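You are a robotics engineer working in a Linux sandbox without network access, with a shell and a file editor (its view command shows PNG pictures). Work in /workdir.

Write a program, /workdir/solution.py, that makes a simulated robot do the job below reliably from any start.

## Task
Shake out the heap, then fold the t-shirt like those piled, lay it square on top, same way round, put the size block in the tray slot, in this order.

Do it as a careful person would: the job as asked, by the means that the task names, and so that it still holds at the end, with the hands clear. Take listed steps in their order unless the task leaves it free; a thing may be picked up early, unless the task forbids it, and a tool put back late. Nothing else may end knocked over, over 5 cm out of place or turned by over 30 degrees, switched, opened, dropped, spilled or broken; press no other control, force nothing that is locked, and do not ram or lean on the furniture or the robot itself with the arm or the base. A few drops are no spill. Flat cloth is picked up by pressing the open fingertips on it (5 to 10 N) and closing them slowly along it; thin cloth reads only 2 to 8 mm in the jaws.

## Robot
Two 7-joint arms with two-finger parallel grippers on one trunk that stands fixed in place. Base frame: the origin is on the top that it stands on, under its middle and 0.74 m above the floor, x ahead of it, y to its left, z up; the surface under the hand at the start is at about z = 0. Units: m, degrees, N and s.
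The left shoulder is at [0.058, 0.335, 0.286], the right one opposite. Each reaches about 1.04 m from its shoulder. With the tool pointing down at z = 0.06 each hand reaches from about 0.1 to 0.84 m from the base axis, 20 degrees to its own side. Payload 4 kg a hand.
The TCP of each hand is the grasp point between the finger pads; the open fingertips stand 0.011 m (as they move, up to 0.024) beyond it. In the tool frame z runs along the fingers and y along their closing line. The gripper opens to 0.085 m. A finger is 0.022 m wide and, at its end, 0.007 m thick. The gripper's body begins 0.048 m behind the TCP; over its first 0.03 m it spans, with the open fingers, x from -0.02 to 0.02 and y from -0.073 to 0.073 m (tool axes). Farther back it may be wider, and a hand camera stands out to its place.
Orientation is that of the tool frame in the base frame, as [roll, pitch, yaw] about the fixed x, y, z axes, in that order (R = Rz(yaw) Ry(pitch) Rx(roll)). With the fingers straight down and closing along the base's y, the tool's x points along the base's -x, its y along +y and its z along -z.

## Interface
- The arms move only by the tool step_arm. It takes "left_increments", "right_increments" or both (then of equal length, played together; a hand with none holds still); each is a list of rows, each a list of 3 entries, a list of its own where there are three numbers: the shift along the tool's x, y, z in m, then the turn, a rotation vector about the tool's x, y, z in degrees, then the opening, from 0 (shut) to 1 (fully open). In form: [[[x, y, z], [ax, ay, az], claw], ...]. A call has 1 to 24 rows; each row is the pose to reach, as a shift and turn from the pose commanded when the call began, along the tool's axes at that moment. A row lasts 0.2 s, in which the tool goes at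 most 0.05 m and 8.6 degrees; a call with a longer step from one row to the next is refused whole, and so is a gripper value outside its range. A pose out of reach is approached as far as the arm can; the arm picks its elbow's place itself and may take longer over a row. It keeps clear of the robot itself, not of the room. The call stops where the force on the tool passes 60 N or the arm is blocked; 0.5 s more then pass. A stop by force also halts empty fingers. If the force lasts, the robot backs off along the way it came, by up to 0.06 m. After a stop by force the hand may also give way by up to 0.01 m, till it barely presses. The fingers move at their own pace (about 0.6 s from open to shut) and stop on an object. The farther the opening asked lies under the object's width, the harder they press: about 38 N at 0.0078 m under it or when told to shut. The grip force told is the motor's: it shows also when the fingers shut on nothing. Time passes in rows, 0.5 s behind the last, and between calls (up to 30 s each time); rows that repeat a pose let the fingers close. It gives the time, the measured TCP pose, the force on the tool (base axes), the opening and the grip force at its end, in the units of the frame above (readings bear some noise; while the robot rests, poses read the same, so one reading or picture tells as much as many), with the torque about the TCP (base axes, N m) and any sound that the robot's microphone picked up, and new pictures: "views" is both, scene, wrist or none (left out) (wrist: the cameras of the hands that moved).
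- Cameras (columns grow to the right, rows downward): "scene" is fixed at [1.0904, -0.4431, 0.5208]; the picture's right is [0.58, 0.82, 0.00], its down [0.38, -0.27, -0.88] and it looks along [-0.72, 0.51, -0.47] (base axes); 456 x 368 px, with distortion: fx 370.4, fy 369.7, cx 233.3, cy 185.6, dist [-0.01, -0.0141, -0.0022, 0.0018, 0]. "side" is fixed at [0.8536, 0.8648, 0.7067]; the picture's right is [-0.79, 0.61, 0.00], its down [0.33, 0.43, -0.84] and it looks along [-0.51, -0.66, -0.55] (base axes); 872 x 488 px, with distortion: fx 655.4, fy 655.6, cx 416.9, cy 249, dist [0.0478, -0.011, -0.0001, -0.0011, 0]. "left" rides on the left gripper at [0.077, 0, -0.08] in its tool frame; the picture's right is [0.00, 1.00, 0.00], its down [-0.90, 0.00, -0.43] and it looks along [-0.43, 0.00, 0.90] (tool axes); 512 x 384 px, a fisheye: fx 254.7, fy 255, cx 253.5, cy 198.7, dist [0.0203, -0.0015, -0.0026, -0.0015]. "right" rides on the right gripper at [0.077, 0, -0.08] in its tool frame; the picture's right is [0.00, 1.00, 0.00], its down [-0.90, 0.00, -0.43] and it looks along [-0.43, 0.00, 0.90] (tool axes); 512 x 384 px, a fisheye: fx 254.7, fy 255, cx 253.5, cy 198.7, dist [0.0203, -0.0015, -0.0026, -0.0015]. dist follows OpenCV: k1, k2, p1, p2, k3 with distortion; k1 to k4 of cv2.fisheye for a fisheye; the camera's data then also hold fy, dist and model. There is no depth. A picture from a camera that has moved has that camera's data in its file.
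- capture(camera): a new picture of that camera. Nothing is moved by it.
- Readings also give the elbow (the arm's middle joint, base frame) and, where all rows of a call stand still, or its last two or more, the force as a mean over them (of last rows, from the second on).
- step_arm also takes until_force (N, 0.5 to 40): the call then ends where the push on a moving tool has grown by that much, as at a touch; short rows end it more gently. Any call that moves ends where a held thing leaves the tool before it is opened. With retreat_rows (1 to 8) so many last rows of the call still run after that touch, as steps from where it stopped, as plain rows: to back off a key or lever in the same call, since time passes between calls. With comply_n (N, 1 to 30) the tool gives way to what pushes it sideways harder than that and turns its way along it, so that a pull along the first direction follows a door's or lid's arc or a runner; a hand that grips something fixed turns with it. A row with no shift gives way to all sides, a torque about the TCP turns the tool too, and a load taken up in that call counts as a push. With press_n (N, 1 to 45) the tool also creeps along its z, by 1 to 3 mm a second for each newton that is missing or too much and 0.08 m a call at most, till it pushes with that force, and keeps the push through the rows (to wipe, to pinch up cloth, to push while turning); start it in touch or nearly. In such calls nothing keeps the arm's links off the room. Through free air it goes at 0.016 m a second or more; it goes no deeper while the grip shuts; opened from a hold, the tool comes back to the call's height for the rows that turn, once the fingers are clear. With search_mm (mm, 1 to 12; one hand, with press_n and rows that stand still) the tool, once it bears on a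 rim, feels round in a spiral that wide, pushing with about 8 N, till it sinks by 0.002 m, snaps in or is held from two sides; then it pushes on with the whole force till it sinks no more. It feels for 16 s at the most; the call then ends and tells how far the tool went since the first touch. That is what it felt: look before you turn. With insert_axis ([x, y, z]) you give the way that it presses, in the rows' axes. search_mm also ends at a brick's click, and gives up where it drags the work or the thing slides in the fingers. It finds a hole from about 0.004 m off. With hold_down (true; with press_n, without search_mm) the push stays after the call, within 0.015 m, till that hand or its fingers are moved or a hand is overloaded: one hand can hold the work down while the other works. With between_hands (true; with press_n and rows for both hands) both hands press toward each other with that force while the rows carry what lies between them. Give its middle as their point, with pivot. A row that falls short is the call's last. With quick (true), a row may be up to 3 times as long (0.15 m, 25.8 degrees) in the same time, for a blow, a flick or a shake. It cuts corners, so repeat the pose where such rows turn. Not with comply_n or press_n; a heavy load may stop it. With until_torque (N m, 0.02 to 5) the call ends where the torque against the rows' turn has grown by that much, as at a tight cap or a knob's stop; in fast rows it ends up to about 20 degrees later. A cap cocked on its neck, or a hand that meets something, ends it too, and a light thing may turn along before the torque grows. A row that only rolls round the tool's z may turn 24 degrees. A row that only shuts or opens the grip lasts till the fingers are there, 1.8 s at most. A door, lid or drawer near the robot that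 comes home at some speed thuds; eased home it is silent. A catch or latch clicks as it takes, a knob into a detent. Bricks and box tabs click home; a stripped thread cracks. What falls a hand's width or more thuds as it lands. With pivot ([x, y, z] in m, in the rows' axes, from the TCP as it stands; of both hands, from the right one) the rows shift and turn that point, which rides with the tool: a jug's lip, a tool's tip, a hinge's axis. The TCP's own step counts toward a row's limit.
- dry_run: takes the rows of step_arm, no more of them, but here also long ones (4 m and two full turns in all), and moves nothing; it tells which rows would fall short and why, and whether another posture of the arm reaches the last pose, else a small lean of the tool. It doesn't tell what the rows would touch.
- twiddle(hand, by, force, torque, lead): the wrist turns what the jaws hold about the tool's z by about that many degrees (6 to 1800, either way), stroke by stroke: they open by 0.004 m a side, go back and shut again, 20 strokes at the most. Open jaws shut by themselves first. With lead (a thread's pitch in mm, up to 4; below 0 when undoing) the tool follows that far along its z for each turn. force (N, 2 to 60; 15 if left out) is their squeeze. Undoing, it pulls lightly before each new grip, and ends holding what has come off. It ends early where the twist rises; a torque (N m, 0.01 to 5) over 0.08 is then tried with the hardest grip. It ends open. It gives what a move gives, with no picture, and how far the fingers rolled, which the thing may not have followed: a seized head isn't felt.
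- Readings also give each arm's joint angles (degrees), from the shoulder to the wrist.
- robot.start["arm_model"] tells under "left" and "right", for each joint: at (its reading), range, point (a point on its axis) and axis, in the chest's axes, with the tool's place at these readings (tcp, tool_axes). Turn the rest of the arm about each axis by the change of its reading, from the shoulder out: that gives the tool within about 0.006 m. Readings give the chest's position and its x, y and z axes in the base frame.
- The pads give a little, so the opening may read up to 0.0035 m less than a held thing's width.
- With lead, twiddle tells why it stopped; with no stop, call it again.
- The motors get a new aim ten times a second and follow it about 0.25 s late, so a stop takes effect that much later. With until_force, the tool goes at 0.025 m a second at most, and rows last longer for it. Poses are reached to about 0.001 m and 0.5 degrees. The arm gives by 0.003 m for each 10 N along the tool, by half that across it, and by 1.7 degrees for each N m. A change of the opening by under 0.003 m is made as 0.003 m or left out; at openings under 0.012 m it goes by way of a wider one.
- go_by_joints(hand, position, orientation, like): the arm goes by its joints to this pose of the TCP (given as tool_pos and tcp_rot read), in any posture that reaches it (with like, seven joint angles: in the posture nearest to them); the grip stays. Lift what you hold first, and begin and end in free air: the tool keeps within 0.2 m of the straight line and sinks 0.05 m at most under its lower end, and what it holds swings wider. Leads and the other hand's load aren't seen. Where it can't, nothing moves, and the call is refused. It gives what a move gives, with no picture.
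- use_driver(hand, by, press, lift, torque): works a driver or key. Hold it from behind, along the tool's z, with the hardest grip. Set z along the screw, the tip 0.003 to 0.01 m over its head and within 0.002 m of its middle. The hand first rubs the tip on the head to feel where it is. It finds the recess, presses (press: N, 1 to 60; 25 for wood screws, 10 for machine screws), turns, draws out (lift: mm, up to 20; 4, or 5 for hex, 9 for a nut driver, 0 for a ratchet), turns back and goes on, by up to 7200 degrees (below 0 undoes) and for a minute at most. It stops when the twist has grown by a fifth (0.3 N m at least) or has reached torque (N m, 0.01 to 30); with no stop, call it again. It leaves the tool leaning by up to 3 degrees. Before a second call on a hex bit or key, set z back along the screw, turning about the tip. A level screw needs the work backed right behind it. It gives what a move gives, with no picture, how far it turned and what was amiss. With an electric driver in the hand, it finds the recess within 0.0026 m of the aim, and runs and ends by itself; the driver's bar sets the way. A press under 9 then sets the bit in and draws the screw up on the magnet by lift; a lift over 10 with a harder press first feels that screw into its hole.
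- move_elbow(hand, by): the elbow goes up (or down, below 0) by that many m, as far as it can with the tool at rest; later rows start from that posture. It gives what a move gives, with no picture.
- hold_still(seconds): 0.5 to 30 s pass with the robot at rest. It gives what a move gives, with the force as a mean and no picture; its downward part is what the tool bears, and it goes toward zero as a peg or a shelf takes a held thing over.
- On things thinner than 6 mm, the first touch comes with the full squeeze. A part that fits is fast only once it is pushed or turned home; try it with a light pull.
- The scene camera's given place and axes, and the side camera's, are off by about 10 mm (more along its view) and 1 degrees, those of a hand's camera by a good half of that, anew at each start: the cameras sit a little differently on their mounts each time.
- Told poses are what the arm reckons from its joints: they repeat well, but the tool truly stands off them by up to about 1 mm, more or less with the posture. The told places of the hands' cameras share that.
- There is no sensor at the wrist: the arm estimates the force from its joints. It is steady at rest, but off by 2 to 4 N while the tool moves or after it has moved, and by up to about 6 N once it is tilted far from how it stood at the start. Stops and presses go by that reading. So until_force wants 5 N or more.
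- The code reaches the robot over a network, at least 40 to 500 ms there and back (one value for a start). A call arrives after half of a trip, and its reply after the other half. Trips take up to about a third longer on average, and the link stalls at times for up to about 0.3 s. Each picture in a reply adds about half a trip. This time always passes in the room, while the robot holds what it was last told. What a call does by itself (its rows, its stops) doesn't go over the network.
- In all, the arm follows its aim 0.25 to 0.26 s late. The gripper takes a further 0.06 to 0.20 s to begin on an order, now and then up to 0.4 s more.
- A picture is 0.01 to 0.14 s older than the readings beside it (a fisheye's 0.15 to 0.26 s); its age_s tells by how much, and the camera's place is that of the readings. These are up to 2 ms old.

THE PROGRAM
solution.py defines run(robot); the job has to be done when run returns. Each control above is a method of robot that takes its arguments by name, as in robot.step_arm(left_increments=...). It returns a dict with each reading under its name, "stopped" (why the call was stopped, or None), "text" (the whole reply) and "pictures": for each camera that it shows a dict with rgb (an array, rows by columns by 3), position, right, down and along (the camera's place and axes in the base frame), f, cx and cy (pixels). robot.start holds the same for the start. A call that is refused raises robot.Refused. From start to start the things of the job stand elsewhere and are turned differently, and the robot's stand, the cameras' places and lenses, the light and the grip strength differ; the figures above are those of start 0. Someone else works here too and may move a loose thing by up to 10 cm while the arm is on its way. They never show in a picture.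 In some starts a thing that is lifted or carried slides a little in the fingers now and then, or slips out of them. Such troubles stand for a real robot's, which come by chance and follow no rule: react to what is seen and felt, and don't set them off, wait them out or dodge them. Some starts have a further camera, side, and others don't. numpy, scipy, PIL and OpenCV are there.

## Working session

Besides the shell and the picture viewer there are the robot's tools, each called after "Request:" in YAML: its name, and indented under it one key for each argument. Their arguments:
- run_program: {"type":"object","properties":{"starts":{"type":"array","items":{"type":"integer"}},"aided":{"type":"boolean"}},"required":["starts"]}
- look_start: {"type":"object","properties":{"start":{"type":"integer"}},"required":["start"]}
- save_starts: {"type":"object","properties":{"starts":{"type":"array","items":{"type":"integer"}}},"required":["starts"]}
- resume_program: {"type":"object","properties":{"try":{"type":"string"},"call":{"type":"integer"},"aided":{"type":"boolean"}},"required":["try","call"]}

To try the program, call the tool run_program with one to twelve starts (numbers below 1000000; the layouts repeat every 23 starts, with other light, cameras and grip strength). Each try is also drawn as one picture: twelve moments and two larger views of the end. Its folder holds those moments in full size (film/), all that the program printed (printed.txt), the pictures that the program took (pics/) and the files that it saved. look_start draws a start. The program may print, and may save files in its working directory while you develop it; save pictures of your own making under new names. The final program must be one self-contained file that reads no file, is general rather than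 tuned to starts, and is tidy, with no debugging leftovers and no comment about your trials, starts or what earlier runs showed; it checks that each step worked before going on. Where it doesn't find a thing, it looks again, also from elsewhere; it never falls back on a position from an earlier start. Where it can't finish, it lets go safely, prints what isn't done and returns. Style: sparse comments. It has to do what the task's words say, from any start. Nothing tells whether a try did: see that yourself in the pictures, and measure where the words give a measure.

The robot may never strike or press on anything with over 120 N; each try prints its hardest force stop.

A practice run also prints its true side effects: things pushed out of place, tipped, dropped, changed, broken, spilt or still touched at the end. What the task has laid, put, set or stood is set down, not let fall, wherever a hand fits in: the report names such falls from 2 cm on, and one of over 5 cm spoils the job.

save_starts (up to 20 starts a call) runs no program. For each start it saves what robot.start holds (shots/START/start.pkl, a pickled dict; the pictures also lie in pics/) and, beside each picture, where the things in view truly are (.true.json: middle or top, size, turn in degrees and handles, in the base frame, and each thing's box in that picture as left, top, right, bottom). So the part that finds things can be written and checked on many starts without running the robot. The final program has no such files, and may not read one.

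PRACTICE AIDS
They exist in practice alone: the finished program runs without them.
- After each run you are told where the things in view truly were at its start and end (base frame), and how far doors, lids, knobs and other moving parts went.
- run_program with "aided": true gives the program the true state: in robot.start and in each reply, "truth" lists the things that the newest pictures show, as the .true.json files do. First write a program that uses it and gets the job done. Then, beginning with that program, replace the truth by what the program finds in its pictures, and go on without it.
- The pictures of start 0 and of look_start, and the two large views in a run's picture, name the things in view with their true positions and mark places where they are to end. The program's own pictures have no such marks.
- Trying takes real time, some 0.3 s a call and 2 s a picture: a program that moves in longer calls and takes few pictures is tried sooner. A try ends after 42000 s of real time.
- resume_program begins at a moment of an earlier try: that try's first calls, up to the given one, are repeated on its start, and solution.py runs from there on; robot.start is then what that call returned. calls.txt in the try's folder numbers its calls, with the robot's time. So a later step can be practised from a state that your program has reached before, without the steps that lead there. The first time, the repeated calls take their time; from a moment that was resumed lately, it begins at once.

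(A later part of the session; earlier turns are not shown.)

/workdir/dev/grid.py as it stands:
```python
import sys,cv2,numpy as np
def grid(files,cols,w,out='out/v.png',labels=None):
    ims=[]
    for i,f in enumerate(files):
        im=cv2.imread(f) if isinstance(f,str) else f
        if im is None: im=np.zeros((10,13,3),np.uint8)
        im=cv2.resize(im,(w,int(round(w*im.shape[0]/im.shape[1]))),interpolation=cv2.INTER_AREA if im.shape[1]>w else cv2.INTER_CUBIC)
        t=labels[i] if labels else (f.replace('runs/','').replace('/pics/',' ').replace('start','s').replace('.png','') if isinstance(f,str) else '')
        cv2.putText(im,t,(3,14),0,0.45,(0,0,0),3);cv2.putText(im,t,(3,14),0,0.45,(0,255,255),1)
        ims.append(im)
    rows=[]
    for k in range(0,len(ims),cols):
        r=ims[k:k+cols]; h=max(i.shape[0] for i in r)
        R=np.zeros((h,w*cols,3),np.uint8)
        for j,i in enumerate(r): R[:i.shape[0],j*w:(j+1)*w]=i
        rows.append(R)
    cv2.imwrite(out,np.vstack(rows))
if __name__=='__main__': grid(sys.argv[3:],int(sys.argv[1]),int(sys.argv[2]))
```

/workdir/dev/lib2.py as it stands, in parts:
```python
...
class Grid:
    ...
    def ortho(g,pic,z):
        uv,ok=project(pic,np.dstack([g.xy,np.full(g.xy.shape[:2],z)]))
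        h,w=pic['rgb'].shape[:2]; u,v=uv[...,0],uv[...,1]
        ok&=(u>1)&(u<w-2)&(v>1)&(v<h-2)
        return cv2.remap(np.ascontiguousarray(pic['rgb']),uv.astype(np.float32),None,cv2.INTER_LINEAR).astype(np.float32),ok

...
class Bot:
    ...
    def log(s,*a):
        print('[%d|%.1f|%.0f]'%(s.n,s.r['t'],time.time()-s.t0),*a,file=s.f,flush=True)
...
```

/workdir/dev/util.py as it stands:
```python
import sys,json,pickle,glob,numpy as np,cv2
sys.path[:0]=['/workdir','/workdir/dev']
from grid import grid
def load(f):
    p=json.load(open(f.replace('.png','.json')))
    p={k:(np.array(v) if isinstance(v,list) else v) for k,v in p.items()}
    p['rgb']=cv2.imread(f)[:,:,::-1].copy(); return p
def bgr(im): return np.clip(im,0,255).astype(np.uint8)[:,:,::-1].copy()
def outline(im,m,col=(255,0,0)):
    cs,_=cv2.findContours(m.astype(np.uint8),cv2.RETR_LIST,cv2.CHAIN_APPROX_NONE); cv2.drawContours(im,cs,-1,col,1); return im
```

```bash
cd /workdir; cat > dev/v6.py <<'E'
from util import *
import lib2 as S
ims=[]
for k in (0,9,12):
    sh=pickle.load(open(f'runs/005_start{k}/shots.pkl','rb'))
    g=S.Grid(-0.3,1.1,-0.9,1.0,0.004)
    for s in [s for s in sh if s['tag']=='survey'][:4]:
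        im,ok=g.ortho(s['pic'],0.0); ims.append(bgr(im*ok[...,None]))
grid(ims,4,475)
E
python3 dev/v6.py;  for s in 0 2 6 13 15 17 1 7 8 9 22 12; do grep -A2 -E "pinch" runs/005_start$s/log.txt | grep pinch | cut -d' ' -f1 >/dev/null; python3 - <<E
import re
L=[l for l in open('runs/005_start$s/log.txt') if l[0]=='[']
T=[(float(re.match(r'\[\d+\|([\d.]+)',l).group(1)),l) for l in L]
print($s,[round(T[i][0]-T[i-1][0],1) for i in range(1,len(T)) if 'pinch' in T[i][1]],[l.split()[-1][:5] for t,l in T if ' tip ' in l])
E
done
```

```text
0 [8.1, 5.6, 12.2] ['0.309']
2 [3.3, 5.1, 8.0] ['0.300']
6 [3.5, 7.5, 8.3] ['0.321']
13 [3.9, 3.5, 8.8] ['0.313']
15 [3.6, 8.7, 12.4] ['0.324']
17 [8.5, 7.8, 8.1] ['0.322']
1 [12.5, 3.5, 8.0] ['0.256', '0.459']
7 [3.9, 8.4, 8.3] ['0.230', '0.483']
8 [4.2, 4.8, 8.4] ['0.256', '0.477']
9 [7.5, 7.6, 4.1] ['0.229', '0.448']
22 [7.9, 7.9, 8.3] ['0.251', '0.460']
12 [3.5, 8.6, 10.1] ['0.239', '0.441']
```

View /workdir/out/v.png

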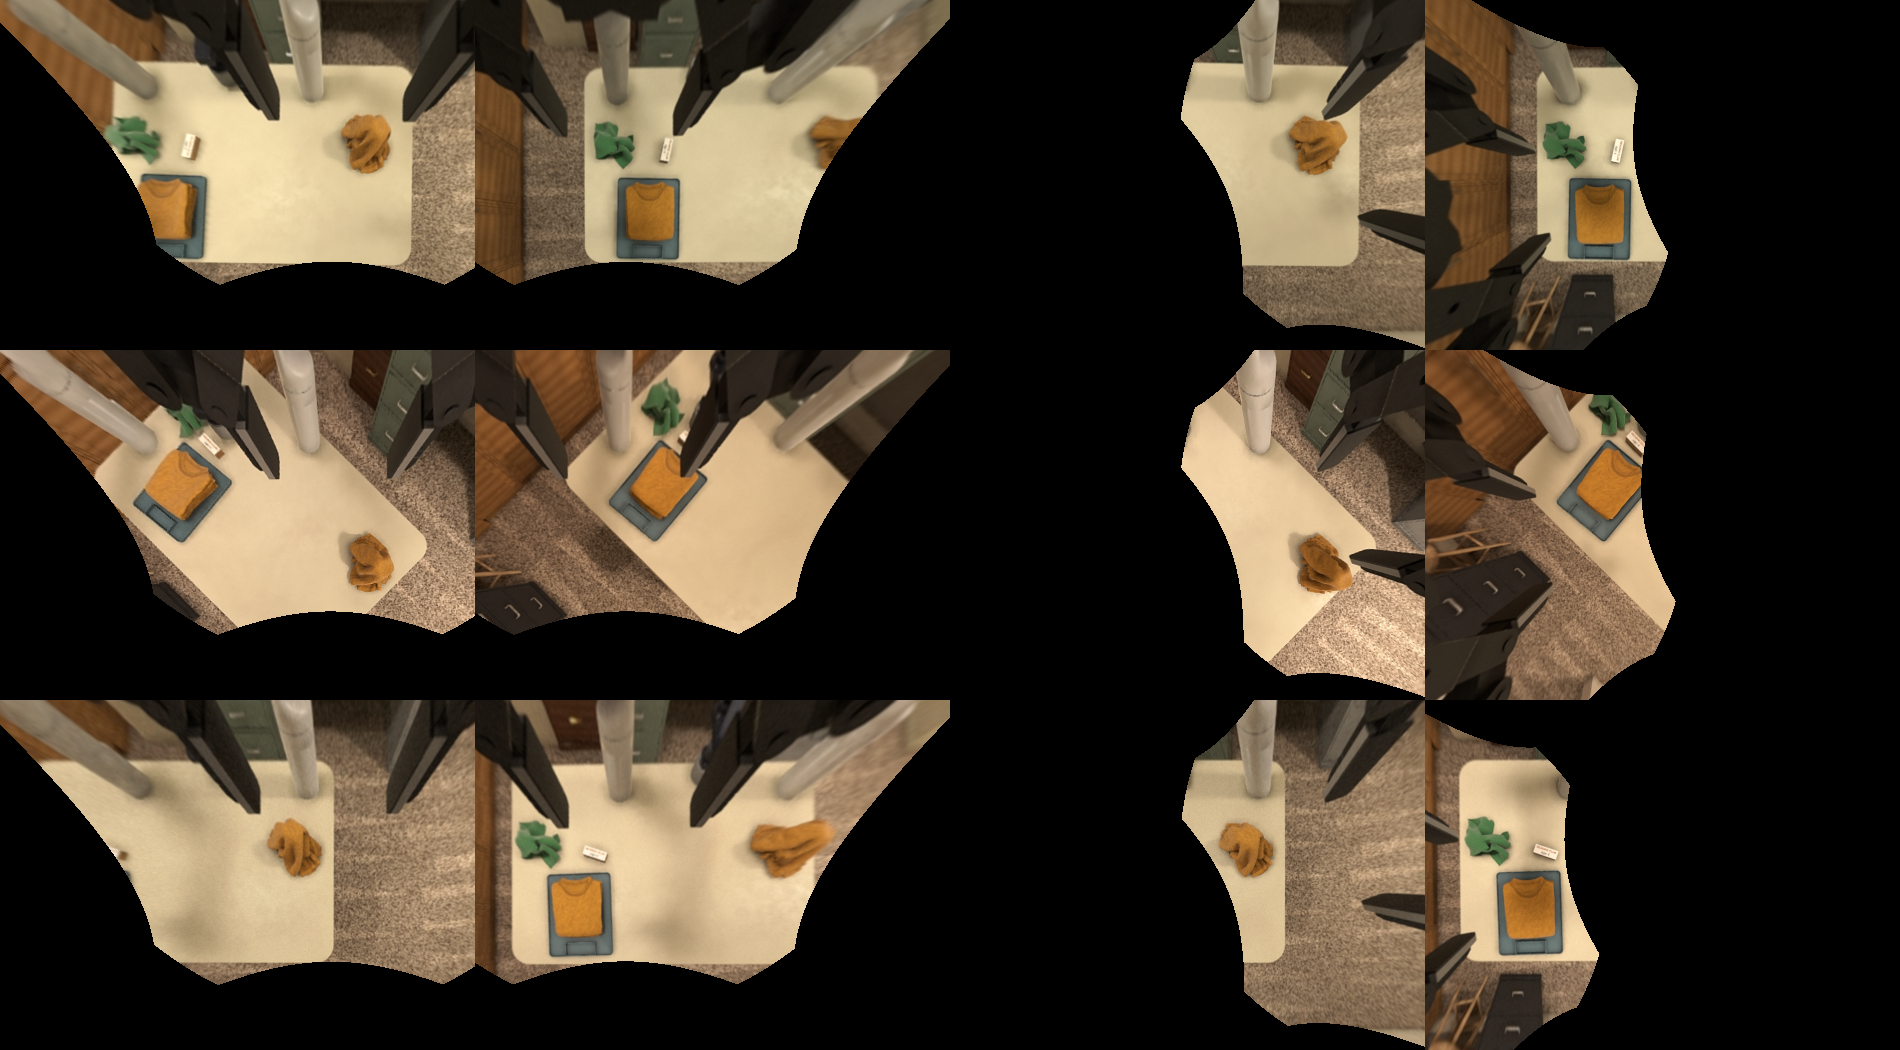

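```bash
cd /workdir; ls; ls dev; wc -l dev/*.py; ls runs
```

```text
dev
out
pics
runs
shots
solution.py
start0
e1.py
e2.py
e3.py
fake.py
grid.py
lib0.py
lib1.py
lib2.py
mont.py
summ.py
summ2.py
t1.py
util.py
v5.py
v6.py
   21 dev/e1.py
   43 dev/e2.py
  131 dev/e3.py
   46 dev/fake.py
   18 dev/grid.py
   68 dev/lib0.py
   96 dev/lib1.py
  163 dev/lib2.py
   10 dev/mont.py
    8 dev/summ.py
   17 dev/summ2.py
    9 dev/t1.py
   10 dev/util.py
   16 dev/v5.py
    9 dev/v6.py
  665 total
003_start0
004_start0
004_start12
004_start13
004_start23
005_start0
005_start1
005_start12
005_start13
005_start15
005_start17
005_start2
005_start22
005_start6
005_start7
005_start8
005_start9
006_start1
007_start8
```

```bash
cd /workdir; cat dev/lib2.py
```

```text
import time
import numpy as np
import cv2
from scipy.spatial.transform import Rotation as Rot

HANDS = ("left", "right")
OTHER = {"left": "right", "right": "left"}
SIDE = {"left": 1, "right": -1}
SHOULDER={'left':np.array([0.06,0.33,0.286]),'right':np.array([0.06,-0.33,0.286])}
UPPER,FORE,TOOL=0.4208,0.3143,0.3095
FLIP=np.diag([-1.,1.,-1.])
N=None
def norm(v): return float(np.linalg.norm(v))
def unit(v):
    v=np.asarray(v,float); return v/(norm(v)+1e-12)
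def heading(v): return np.degrees(np.arctan2(v[1],v[0]))
def ray(a): return np.array([np.cos(np.radians(a)),np.sin(np.radians(a))])
def near(a,to,period=360.): return a+period*np.round((to-a)/period)
def frame(q):
    """q = x y z yaw leanx leany claw"""
    return Rot.from_rotvec([q[5],-q[4],0],degrees=True).as_matrix()@Rot.from_euler('z',q[3],degrees=True).as_matrix()@FLIP

def planar(r,z,lean):
    wr=r-TOOL*np.sin(np.radians(lean)); wz=z+TOOL*np.cos(np.radians(lean))-0.286
    d=np.hypot(wr,wz)
    j4=np.degrees(np.arccos(np.clip((d*d-UPPER**2-FORE**2)/(2*UPPER*FORE),-1,1)))
    j2=np.degrees(np.arctan2(wr,wz)-np.arctan2(FORE*np.sin(np.radians(j4)),UPPER+FORE*np.cos(np.radians(j4))))
    return wr,d,j2,j4,180-lean-j2-j4
LEANS=np.arange(-45,75.1,0.5)
def radial_lean(h,p):
    v=np.asarray(p[:2])-SHOULDER[h][:2]
    wr,d,j2,j4,j6=planar(norm(v),p[2],LEANS)
    bad=np.maximum(d-0.715,0)+np.maximum(0.262-d,0)+np.maximum(0.16-wr,0)+np.maximum(np.abs(j6)-108,0)/200
    return LEANS[np.argmin(bad*5000+np.abs(LEANS))]
def auto_lean(h,p): return radial_lean(h,p)*unit(np.asarray(p[:2])-SHOULDER[h][:2])
def mid(h,p): return heading(np.asarray(p)[:2]-SHOULDER[h][:2])-180

def project(pic,P):
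    v=(np.asarray(P,float)-pic['position'])@np.array([pic['right'],pic['down'],pic['along']]).T
    r=np.hypot(v[...,0],v[...,1])+1e-9; k=pic['dist']
    t=np.arctan2(r,v[...,2])
    if pic['model']=='fisheye':
        s=t*(1+k[0]*t**2+k[1]*t**4+k[2]*t**6+k[3]*t**8)/r
        x,y=v[...,0]*s,v[...,1]*s; ok=t<1.08
    else:
        z=np.maximum(v[...,2],1e-3); a,b=v[...,0]/z,v[...,1]/z; q=np.minimum(a*a+b*b,4)
        s=1+k[0]*q+k[1]*q*q+k[4]*q**3
        x,y=a*s+2*k[2]*a*b+k[3]*(q+2*a*a),b*s+k[2]*(q+2*b*b)+2*k[3]*a*b; ok=t<0.9
    return np.stack([x*pic['f']+pic['cx'],y*pic['fy']+pic['cy']],-1),ok

class Grid:
    def __init__(g,x0,x1,y0,y1,res):
        g.o=np.array([x0,y0]); g.res=res
        g.xy=np.stack(np.meshgrid(np.arange(x0,x1,res),np.arange(y0,y1,res),indexing='ij'),-1)
    def ortho(g,pic,z):
        uv,ok=project(pic,np.dstack([g.xy,np.full(g.xy.shape[:2],z)]))
        h,w=pic['rgb'].shape[:2]; u,v=uv[...,0],uv[...,1]
        ok&=(u>1)&(u<w-2)&(v>1)&(v<h-2)
        return cv2.remap(np.ascontiguousarray(pic['rgb']),uv.astype(np.float32),None,cv2.INTER_LINEAR).astype(np.float32),ok

def cloth_mask(g,pic,z=0.006):
    im,ok=g.ortho(pic,z)
    im=cv2.GaussianBlur(im,(0,0),0.8)+3
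    b=im[...,2]/im[...,0]
    tb=np.median(b[ok&(im[...,1]>=np.percentile(im[...,1][ok],60))])
    return ok&(b<0.6*tb)&(im[...,1]/im[...,0]<0.85)&(im[...,0]>35),im

class Bot:
    def __init__(s, robot):
        s.robot=robot; s.r=robot.start
        s.claw={h:min(1.,s.r[h+'_gripper_width']/0.085) for h in HANDS}
        for h in HANDS:
            if s.claw[h]<0.15: s.claw[h]=0.
        s.t0=time.time(); s.truth=s.r.get('truth'); s.f=open('log.txt','w'); s.n=0; s.shots=[]
    def pos(s,h): return np.array(s.r[h+'_tool_pos'],float)
    def rot(s,h): return Rot.from_euler('xyz',s.r[h+'_tcp_rot'],degrees=True).as_matrix()
    def holds(s,h): return 0.001<s.r[h+'_gripper_width']<0.03
    def q(s,h):
        P,R=s.pos(h),s.rot(h)
        lean=unit(R[:2,2])*np.degrees(np.arccos(np.clip(-R[2,2],-1,1)))
        Y=Rot.from_rotvec([lean[1],-lean[0],0],degrees=True).as_matrix().T@R@FLIP
        yaw=near(heading(Y[:,0]),mid(h,P)-SIDE[h]*s.r[h+'_joint angles'][6])
        return np.array([*P,yaw,*lean,s.claw[h]])
    def log(s,*a):
        print('[%d|%.1f|%.0f]'%(s.n,s.r['t'],time.time()-s.t0),*a,file=s.f,flush=True)
    def state(s,tag=''):
        s.log(tag,s.r['stopped'] or '',[l for l in s.r['text'].split('\n') if ':' not in l[:24] and 'allow a turn' not in l and not l.startswith('stopped')] or '')
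        for h in HANDS:
            print('      ',h[0],np.round(s.q(h),3).tolist(),'F',s.r[h+'_ft_force'],'w',s.r[h+'_gripper_width'],s.r[h+'_finger_force'],'j',np.round(s.r[h+'_joint angles']).astype(int).tolist(),file=s.f,flush=True)
    def play(s,paths,tag='',**kw):
        n=max(len(p) for p in paths.values())
        paths={h:list(p)+[p[-1]]*(n-len(p)) for h,p in paths.items()}
        for i in range(0,n,24):
            a={}
            for h,p in paths.items():
                P,R=s.pos(h),s.rot(h)
                a[h+'_increments']=[[(R.T@(q[:3]-P)).tolist(),Rot.from_matrix(R.T@frame(q)).as_rotvec(degrees=True).tolist(),float(np.clip(q[6],0,1))] for q in p[i:i+24]]
                s.claw[h]=p[i:i+24][-1][6]
            s.r=s.robot.step_arm(**a,**kw); s.n+=1
            s.state('%s(%d)'%(tag,len(a[h+'_increments'])))
            if s.r['stopped']: break
        return s.r
    def lines(s,goals,step=0.048,turn=8.2,cur=None):
        """goal: (x,y,z,yaw,claw[,leanx,leany])"""
        cur=dict(cur or {h:s.q(h) for h in goals})
        out={h:[] for h in goals}
        for k in range(max(len(g) for g in goals.values())):
            dense={}
            for h,g in goals.items():
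                w=list(g[min(k,len(g)-1)])+[None]*7
                w=[w[j] for j in (0,1,2,3,5,6,4)]
                nxt=np.array([cur[h][j] if w[j] is None else w[j] for j in range(7)],float)
                if w[4] is None and norm(nxt[:3]-cur[h][:3])>1e-4: nxt[4:6]=auto_lean(h,nxt)
                f=np.linspace(0,1,13)[:,None]
                D=cur[h]+(nxt-cur[h])*f
                A=np.array([auto_lean(h,q) for q in D])
                D[:,4:6]+=0.8*(A-A[0]*(1-f)-A[-1]*f)*(np.linalg.norm(A,axis=1)>np.linalg.norm(D[:,4:6],axis=1))[:,None]
                dense[h]=D; cur[h]=nxt
            cost=np.max([np.maximum(np.linalg.norm(np.diff(D[:,:3],axis=0),axis=1)/step,np.linalg.norm(np.diff(D[:,3:6],axis=0),axis=1)*1.04/turn) for D in dense.values()],axis=0)+1e-6
            c=np.r_[0,np.cumsum(cost)]; n=int(np.ceil(c[-1]))
            for h,D in dense.items():
                out[h]+=list(np.array([np.interp(np.linspace(0,c[-1],n+1)[1:],c,D[:,j]) for j in range(7)]).T)
        return out
    def go(s,goals,tag='',step=0.047,turn=8.,**kw):
        goals={h:(g if isinstance(g,list) else [g]) for h,g in goals.items()}
        if kw.get('quick'): step,turn=min(3*step,0.11),2.3*turn
        return s.play(s.lines(goals,step,turn),tag,**kw)
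    def settle(s,h,p,yaw):
        lean=radial_lean(h,p); az=mid(h,p)+180
        _,_,j2,j4,j6=planar(norm(np.array(p[:2])-SHOULDER[h][:2]),p[2],lean)
        like=[-SIDE[h]*az,j2,0,j4,0,j6,-SIDE[h]*(yaw-mid(h,p))]
        R=frame([*p,yaw,*(lean*ray(az))])
        try:
            s.r=s.robot.go_by_joints(hand=h,position=[float(v) for v in p],orientation=Rot.from_matrix(R).as_euler('xyz',degrees=True).tolist(),like=[float(v) for v in like]); s.n+=1
            s.state('joints '+h)
        except s.robot.Refused as e:
            s.log('refused',e); s.go({h:(*p,yaw)},'instead',quick=True)
    def pinch(s,hands,n=4,press=7,wait=2):
        paths={}
        for h in hands:
            q=s.q(h)
            paths[h]=[np.r_[q[:6],c] for c in [q[6]]*wait+list(np.linspace(q[6],0,n+1)[1:])+[0]]
        return s.play(paths,'pinch',press_n=press)
    def cap(s,c,tag=''):
        r=s.robot.capture(camera=c); s.n+=1
        if 'truth' in r: s.truth=r['truth']
        p=r['pictures'][c]
        s.shots.append(dict(tag=tag,cam=c,pic=p,truth=s.truth,n=s.n,r={k:v for k,v in s.r.items() if k not in('pictures','truth','text')}))
        return p
    def dump(s):
        import pickle
        pickle.dump(s.shots,open('shots.pkl','wb'))
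    def thing(s,name):
        for x in s.truth:
            if x['name']==name: return x
    def shirt(s): return s.thing('orange club t-shirt')
    def tell(s,tag=''):
        x=s.shirt(); s.log('TRUTH',tag,x and {k:x[k] for k in ('own_corners','neck','top_z','lies_open')})

def which(robot):
    p=robot.start['left_tool_pos']
    return min(STARTS,key=lambda k:np.abs(np.array(STARTS[k])-p).sum())
STARTS= {0: [0.4202, 0.6242, 0.3153], 1: [0.4425, 0.5938, 0.2784], 2: [0.4624, 0.5318, 0.3555], 3: [0.3779, 0.4682, 0.3587], 4: [0.4295, 0.618, 0.3079], 5: [0.3978, 0.504, 0.2855], 6: [0.4101, 0.2081, 0.3095], 7: [0.4567, 0.0523, 0.3743], 8: [0.4461, 0.4774, 0.3491], 9: [0.4457, 0.441, 0.2718], 10: [0.4974, 0.4381, 0.2675], 11: [0.3979, 0.4256, 0.3387], 12: [0.4529, 0.0787, 0.3181], 13: [0.5007, 0.2119, 0.2717], 14: [0.4436, 0.4398, 0.3303], 15: [0.4, 0.4824, 0.3402], 16: [0.3844, 0.4951, 0.3615], 17: [0.4144, 0.6281, 0.2821], 18: [0.3609, 0.4555, 0.3503], 19: [0.4901, 0.4232, 0.3024], 20: [0.3685, 0.5077, 0.3395], 21: [0.4018, 0.4884, 0.2966], 22: [0.4994, 0.5185, 0.3106], 23: [0.4718, 0.4886, 0.3033], 24: [0.4215, 0.6237, 0.2968], 25: [0.411, 0.4879, 0.2919], 26: [0.5025, 0.5768, 0.2779], 27: [0.4324, 0.4541, 0.3694], 28: [0.451, 0.6019, 0.3016], 29: [0.4368, 0.1439, 0.3098], 30: [0.4565, 0.0513, 0.375], 31: [0.4295, 0.3334, 0.273], 32: [0.4598, 0.4262, 0.3708], 33: [0.4288, 0.4571, 0.3425], 34: [0.4906, 0.56, 0.3103], 35: [0.4522, 0.0832, 0.3242], 36: [0.457, 0.2947, 0.3615], 37: [0.523, 0.5482, 0.2676], 38: [0.4474, 0.4395, 0.3557], 39: [0.4003, 0.4823, 0.3202]}
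```

```bash
cd /workdir; cat dev/e3.py; cat dev/util.py dev/grid.py dev/v6.py
```

```text
# first grasp, radial closing, force stretch, third pair
VAR={0:('S',1,1,'H'),2:('S',0,1,'S'),6:('S',1,0,'H'),13:('S',0,0,'S'),15:('S',1,1,'S'),17:('S',0,1,'H'),
     1:('T',1,1,'H'),7:('T',0,1,'H'),8:('T',1,0,'S'),9:('T',0,0,'H'),22:('T',1,1,'S'),12:('T',0,1,'S')}
class Job:
    def __init__(j,robot):
        j.b=b=Bot(robot); j.k=which(robot); j.first,j.radial,j.force,j.third=VAR[j.k]
    def survey(j):
        b=j.b
        for h in HANDS[::1 if b.pos('left')[1]<0.3 else -1]:
            p=(0.5,0.42 if h=='left' else -0.3,0.42)
            b.settle(h,p,-180)
        for h in HANDS: b.cap(h,'survey')
        tr=[x for x in b.robot.start['truth'] if x['name']=='tray slot'][0]
        u=ray(tr['yaw']); v=ray(tr['yaw']-90); c=np.array(tr['top'][:2])-0.134*v
        j.tray=np.array([c+a*0.125*u+e*0.163*v for a,e in((1,1),(1,-1),(-1,-1),(-1,1))])
        j.yc=max(j.tray[:,1].max()+0.27,0.0); j.g=Grid(0.05,0.74,j.yc-0.45,j.yc+0.42,0.002)
        b.log('yc',j.yc)
        ty=c[1]
        for L,R in (((0.42,0.42,0.33,-250),(0.42,ty-0.05,0.30,-80)),((0.40,0.38,0.30,-110),(0.45,ty,0.25,-220))):
            b.go({'left':L,'right':R},'survey',quick=True)
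            for h in HANDS: b.cap(h,'survey')
    def park(j,h):
        return (0.42,j.yc+0.42,0.4,-180,1) if h=='left' else (0.42,min(j.yc-0.55,-0.3),0.4,-180,1)
    def sil(j,h,tag):
        m,im=cloth_mask(j.g,j.b.cap(h,tag)); j.b.tell(tag)
        t=np.zeros(m.shape,np.uint8); cv2.fillPoly(t,[np.round((j.tray-j.g.o)/j.g.res)[:,::-1].astype(np.int32)],1)
        m=cv2.morphologyEx((m&(t==0)).astype(np.uint8),cv2.MORPH_OPEN,np.ones((3,3)))
        n,lab,st,_=cv2.connectedComponentsWithStats(m)
        m=lab==1+np.argmax(st[1:,4]); j.b.dump()
        return j.g.xy[m]
    def spot(j,h,p,pts,other=None,inset=0.018):
        loc=pts[np.linalg.norm(pts-p,axis=1)<0.045]
        u=unit(loc.mean(0)-p) if len(loc) else unit(pts.mean(0)-p)
        return j.aim(h,p+u*inset,heading(u)+(0 if j.radial else 90),other)
    def aim(j,h,p,along,other=None):
        lean=radial_lean(h,(*p,0.03)); m=mid(h,p)
        if abs(lean)>3: along=m+90
        opts=[near(along-90,m,180)+d for d in(-180,0,180)]
        cost=lambda y: abs(y-m)/90+10*(abs(y-m)>150)+(0 if other is None or norm(other-p)>0.3 else 3*max(0,-ray(y)@unit(other-p)))
        return p,min(opts,key=cost)
    def take(j,spots,claw=0.5):
        b=j.b
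        b.go({h:(*p,0.16,y,claw) for h,(p,y) in spots.items()},'over',quick=True)
        b.go({h:[(*p,0.06),(*p,0.033)] for h,(p,y) in spots.items()},'down')
        b.pinch(list(spots))
    def trail(j,h,length):
        b=j.b; o=OTHER[h]; s=SIDE[h]; z=length+0.05
        y1=j.yc+(0.24 if h=='left' else -0.26); y0=y1-s*(length+0.0)
        P=b.pos(h)
        b.go({h:[(*P[:2],0.25),(0.4,y0,z)],o:[(N,N,0.3,N,1),j.park(o)]},'hang',quick=True)
        if not b.holds(h): return None
        b.cap('scene','hang'); b.tell('hang')
        b.go({h:[(0.4,y0+s*0.08,z-0.05),(0.4,y1,0.07)],o:[j.park(o),(0.48,y1-s*0.40,0.36,-180,1)]},'trail')
        pts=j.sil(o,'trail')
        d=np.linalg.norm(pts-b.pos(h)[:2],axis=1); tip=pts[d>d.max()-0.004].mean(0)
        b.log('tip',tip,d.max())
        return tip,pts
    def fling(j,dist,most,out,length=0.42):
        b=j.b; L,R=b.q('left'),b.q('right')
        turn=near(90-heading(L[:2]-R[:2]),0)
        yaw={h:np.clip(b.q(h)[3]+turn,-300,-40) for h in HANDS}
        x0,x1=(0.22,0.67) if out else (0.68,0.23); z=length+0.04; e=np.sign(x1-x0)
        both=lambda W,d:{h:[(x,j.yc+SIDE[h]*d/2,zz,yaw[h]) for x,zz in W] for h in HANDS}
        g=both([(0.42,z)],dist)
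        for h in HANDS: g[h].insert(0,(N,N,0.13))
        b.go(g,'lift',step=0.03,quick=True)
        if j.force and all(map(b.holds,HANDS)):
            b.go(both([(0.42,z)],most),'stretch',step=0.01,until_force=5)
            dist=norm(b.pos('left')-b.pos('right'))-0.02
        b.log('dist',dist)
        if not all(map(b.holds,HANDS)): return False
        b.go(both([(0.42,z),(0.5,z+0.05),(0.5,z+0.05),(0.38,z-0.03),(0.38,z-0.03),(0.48,z+0.05),(0.48,z+0.05),(x0,z)],dist),'shake',quick=True)
        b.cap('scene','pair'); b.cap('side','pair'); b.cap('left','pair'); b.tell('pair')
        if not all(map(b.holds,HANDS)): return False
        b.go(both([(x0+e*0.08,z-0.05),(x1,0.045)],dist),'lay')
        return True
    def release(j,tag):
        b=j.b
        b.go({h:[(N,N,N,N,0.5),(N,N,N,N,0.5),(N,N,max(0.14,b.pos(h)[2]))] for h in HANDS},'release')
        b.go({'left':(0.5,j.yc+0.04,0.42,-180,1),'right':j.park('right')},'clear',quick=True)
        b.cap('side',tag)
        return j.sil('left',tag)
    def run(j):
        b=j.b; j.survey()
        x=[x for T in [b.robot.start['truth']]+[s['truth'] for s in b.shots] for x in T if x['name']=='orange club t-shirt'][-1]
        c=np.array(x['centre'][:2]); oc=np.array(x['own_corners'])[:,:2]
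        b.go({'right':j.park('right')},'park',quick=True)
        h='left'
        if j.first=='S':
            u=unit(c-oc[3]); j.take({h:j.aim(h,oc[3]+0.015*u,heading(u))}); length=0.45
        else:
            p,y=j.aim(h,c,0)
            b.go({h:(*p,0.2,y,0.8)},'over',quick=True); b.go({h:[(*p,0.1),(N,N,N,N,0),(N,N,N,N,0)]},'grab'); length=0.33
        t=j.trail(h,length)
        if t is None: return
        if j.first=='T':
            j.take({'right':j.spot('right',*t)})
            b.go({'left':[(N,N,N,N,0.7),(N,N,N,N,0.7),(N,N,0.2)]},'let go')
            h='right'; t=j.trail(h,0.45)
            if t is None: return
        o=OTHER[h]; j.take({o:j.spot(o,*t)})
        d=norm(b.pos('left')-b.pos('right'))
        j.fling(d-(0.01 if j.force else -0.01),d+0.12,True,0.36)
        pts=j.release('second')
        for rnd in range(2):
            x=b.shirt(); oc=np.array(x['own_corners'])[:,:2]; neck=np.array(x['neck'][:2])
            if x['lies_open']>0.7:
                u=unit(neck-oc[:2].mean(0)); v=np.array([-u[1],u[0]])
                pair=[]
                for sg in(1,-1):
                    col=pts[np.abs((pts-neck)@v-sg*0.11)<0.005]
                    pair.append(col[np.argmax(col@u)])
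                dist,most=0.2,0.3
            else:
                opts=[(oc[:2],0.22,0.36),(oc[2:],0.36,0.52)][::1 if (j.third=='H')==(rnd==0) else -1]
                opts=[o for o in opts if norm(o[0][0]-o[0][1])>0.15] or [(oc[[0,2]],0.22,0.5)]
                pair,dist,most=opts[0]
            pair=sorted(pair,key=lambda p:-p[1])
            d=norm(pair[0]-pair[1]); b.log('pair',pair,d)
            if d<0.14: break
            j.take({h:j.spot(h,p,pts,q) for h,p,q in zip(HANDS,pair,pair[::-1])})
            j.force=1
            j.fling(min(dist,d),most,rnd==1)
            pts=j.release('round%d'%rnd)
            if time.time()-b.t0>3000: break
def run(robot):
    j=Job(robot)
    try: j.run()
    except Exception:
        import traceback; j.b.log(traceback.format_exc()); print('EXC')
    j.b.dump()
import sys,json,pickle,glob,numpy as np,cv2
sys.path[:0]=['/workdir','/workdir/dev']
from grid import grid
def load(f):
    p=json.load(open(f.replace('.png','.json')))
    p={k:(np.array(v) if isinstance(v,list) else v) for k,v in p.items()}
    p['rgb']=cv2.imread(f)[:,:,::-1].copy(); return p
def bgr(im): return np.clip(im,0,255).astype(np.uint8)[:,:,::-1].copy()
def outline(im,m,col=(255,0,0)):
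    cs,_=cv2.findContours(m.astype(np.uint8),cv2.RETR_LIST,cv2.CHAIN_APPROX_NONE); cv2.drawContours(im,cs,-1,col,1); return im
import sys,cv2,numpy as np
def grid(files,cols,w,out='out/v.png',labels=None):
    ims=[]
    for i,f in enumerate(files):
        im=cv2.imread(f) if isinstance(f,str) else f
        if im is None: im=np.zeros((10,13,3),np.uint8)
        im=cv2.resize(im,(w,int(round(w*im.shape[0]/im.shape[1]))),interpolation=cv2.INTER_AREA if im.shape[1]>w else cv2.INTER_CUBIC)
        t=labels[i] if labels else (f.replace('runs/','').replace('/pics/',' ').replace('start','s').replace('.png','') if isinstance(f,str) else '')
        cv2.putText(im,t,(3,14),0,0.45,(0,0,0),3);cv2.putText(im,t,(3,14),0,0.45,(0,255,255),1)
        ims.append(im)
    rows=[]
    for k in range(0,len(ims),cols):
        r=ims[k:k+cols]; h=max(i.shape[0] for i in r)
        R=np.zeros((h,w*cols,3),np.uint8)
        for j,i in enumerate(r): R[:i.shape[0],j*w:(j+1)*w]=i
        rows.append(R)
    cv2.imwrite(out,np.vstack(rows))
if __name__=='__main__': grid(sys.argv[3:],int(sys.argv[1]),int(sys.argv[2]))
from util import *
import lib2 as S
ims=[]
for k in (0,9,12):
    sh=pickle.load(open(f'runs/005_start{k}/shots.pkl','rb'))
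    g=S.Grid(-0.3,1.1,-0.9,1.0,0.004)
    for s in [s for s in sh if s['tag']=='survey'][:4]:
        im,ok=g.ortho(s['pic'],0.0); ims.append(bgr(im*ok[...,None]))
grid(ims,4,475)
```

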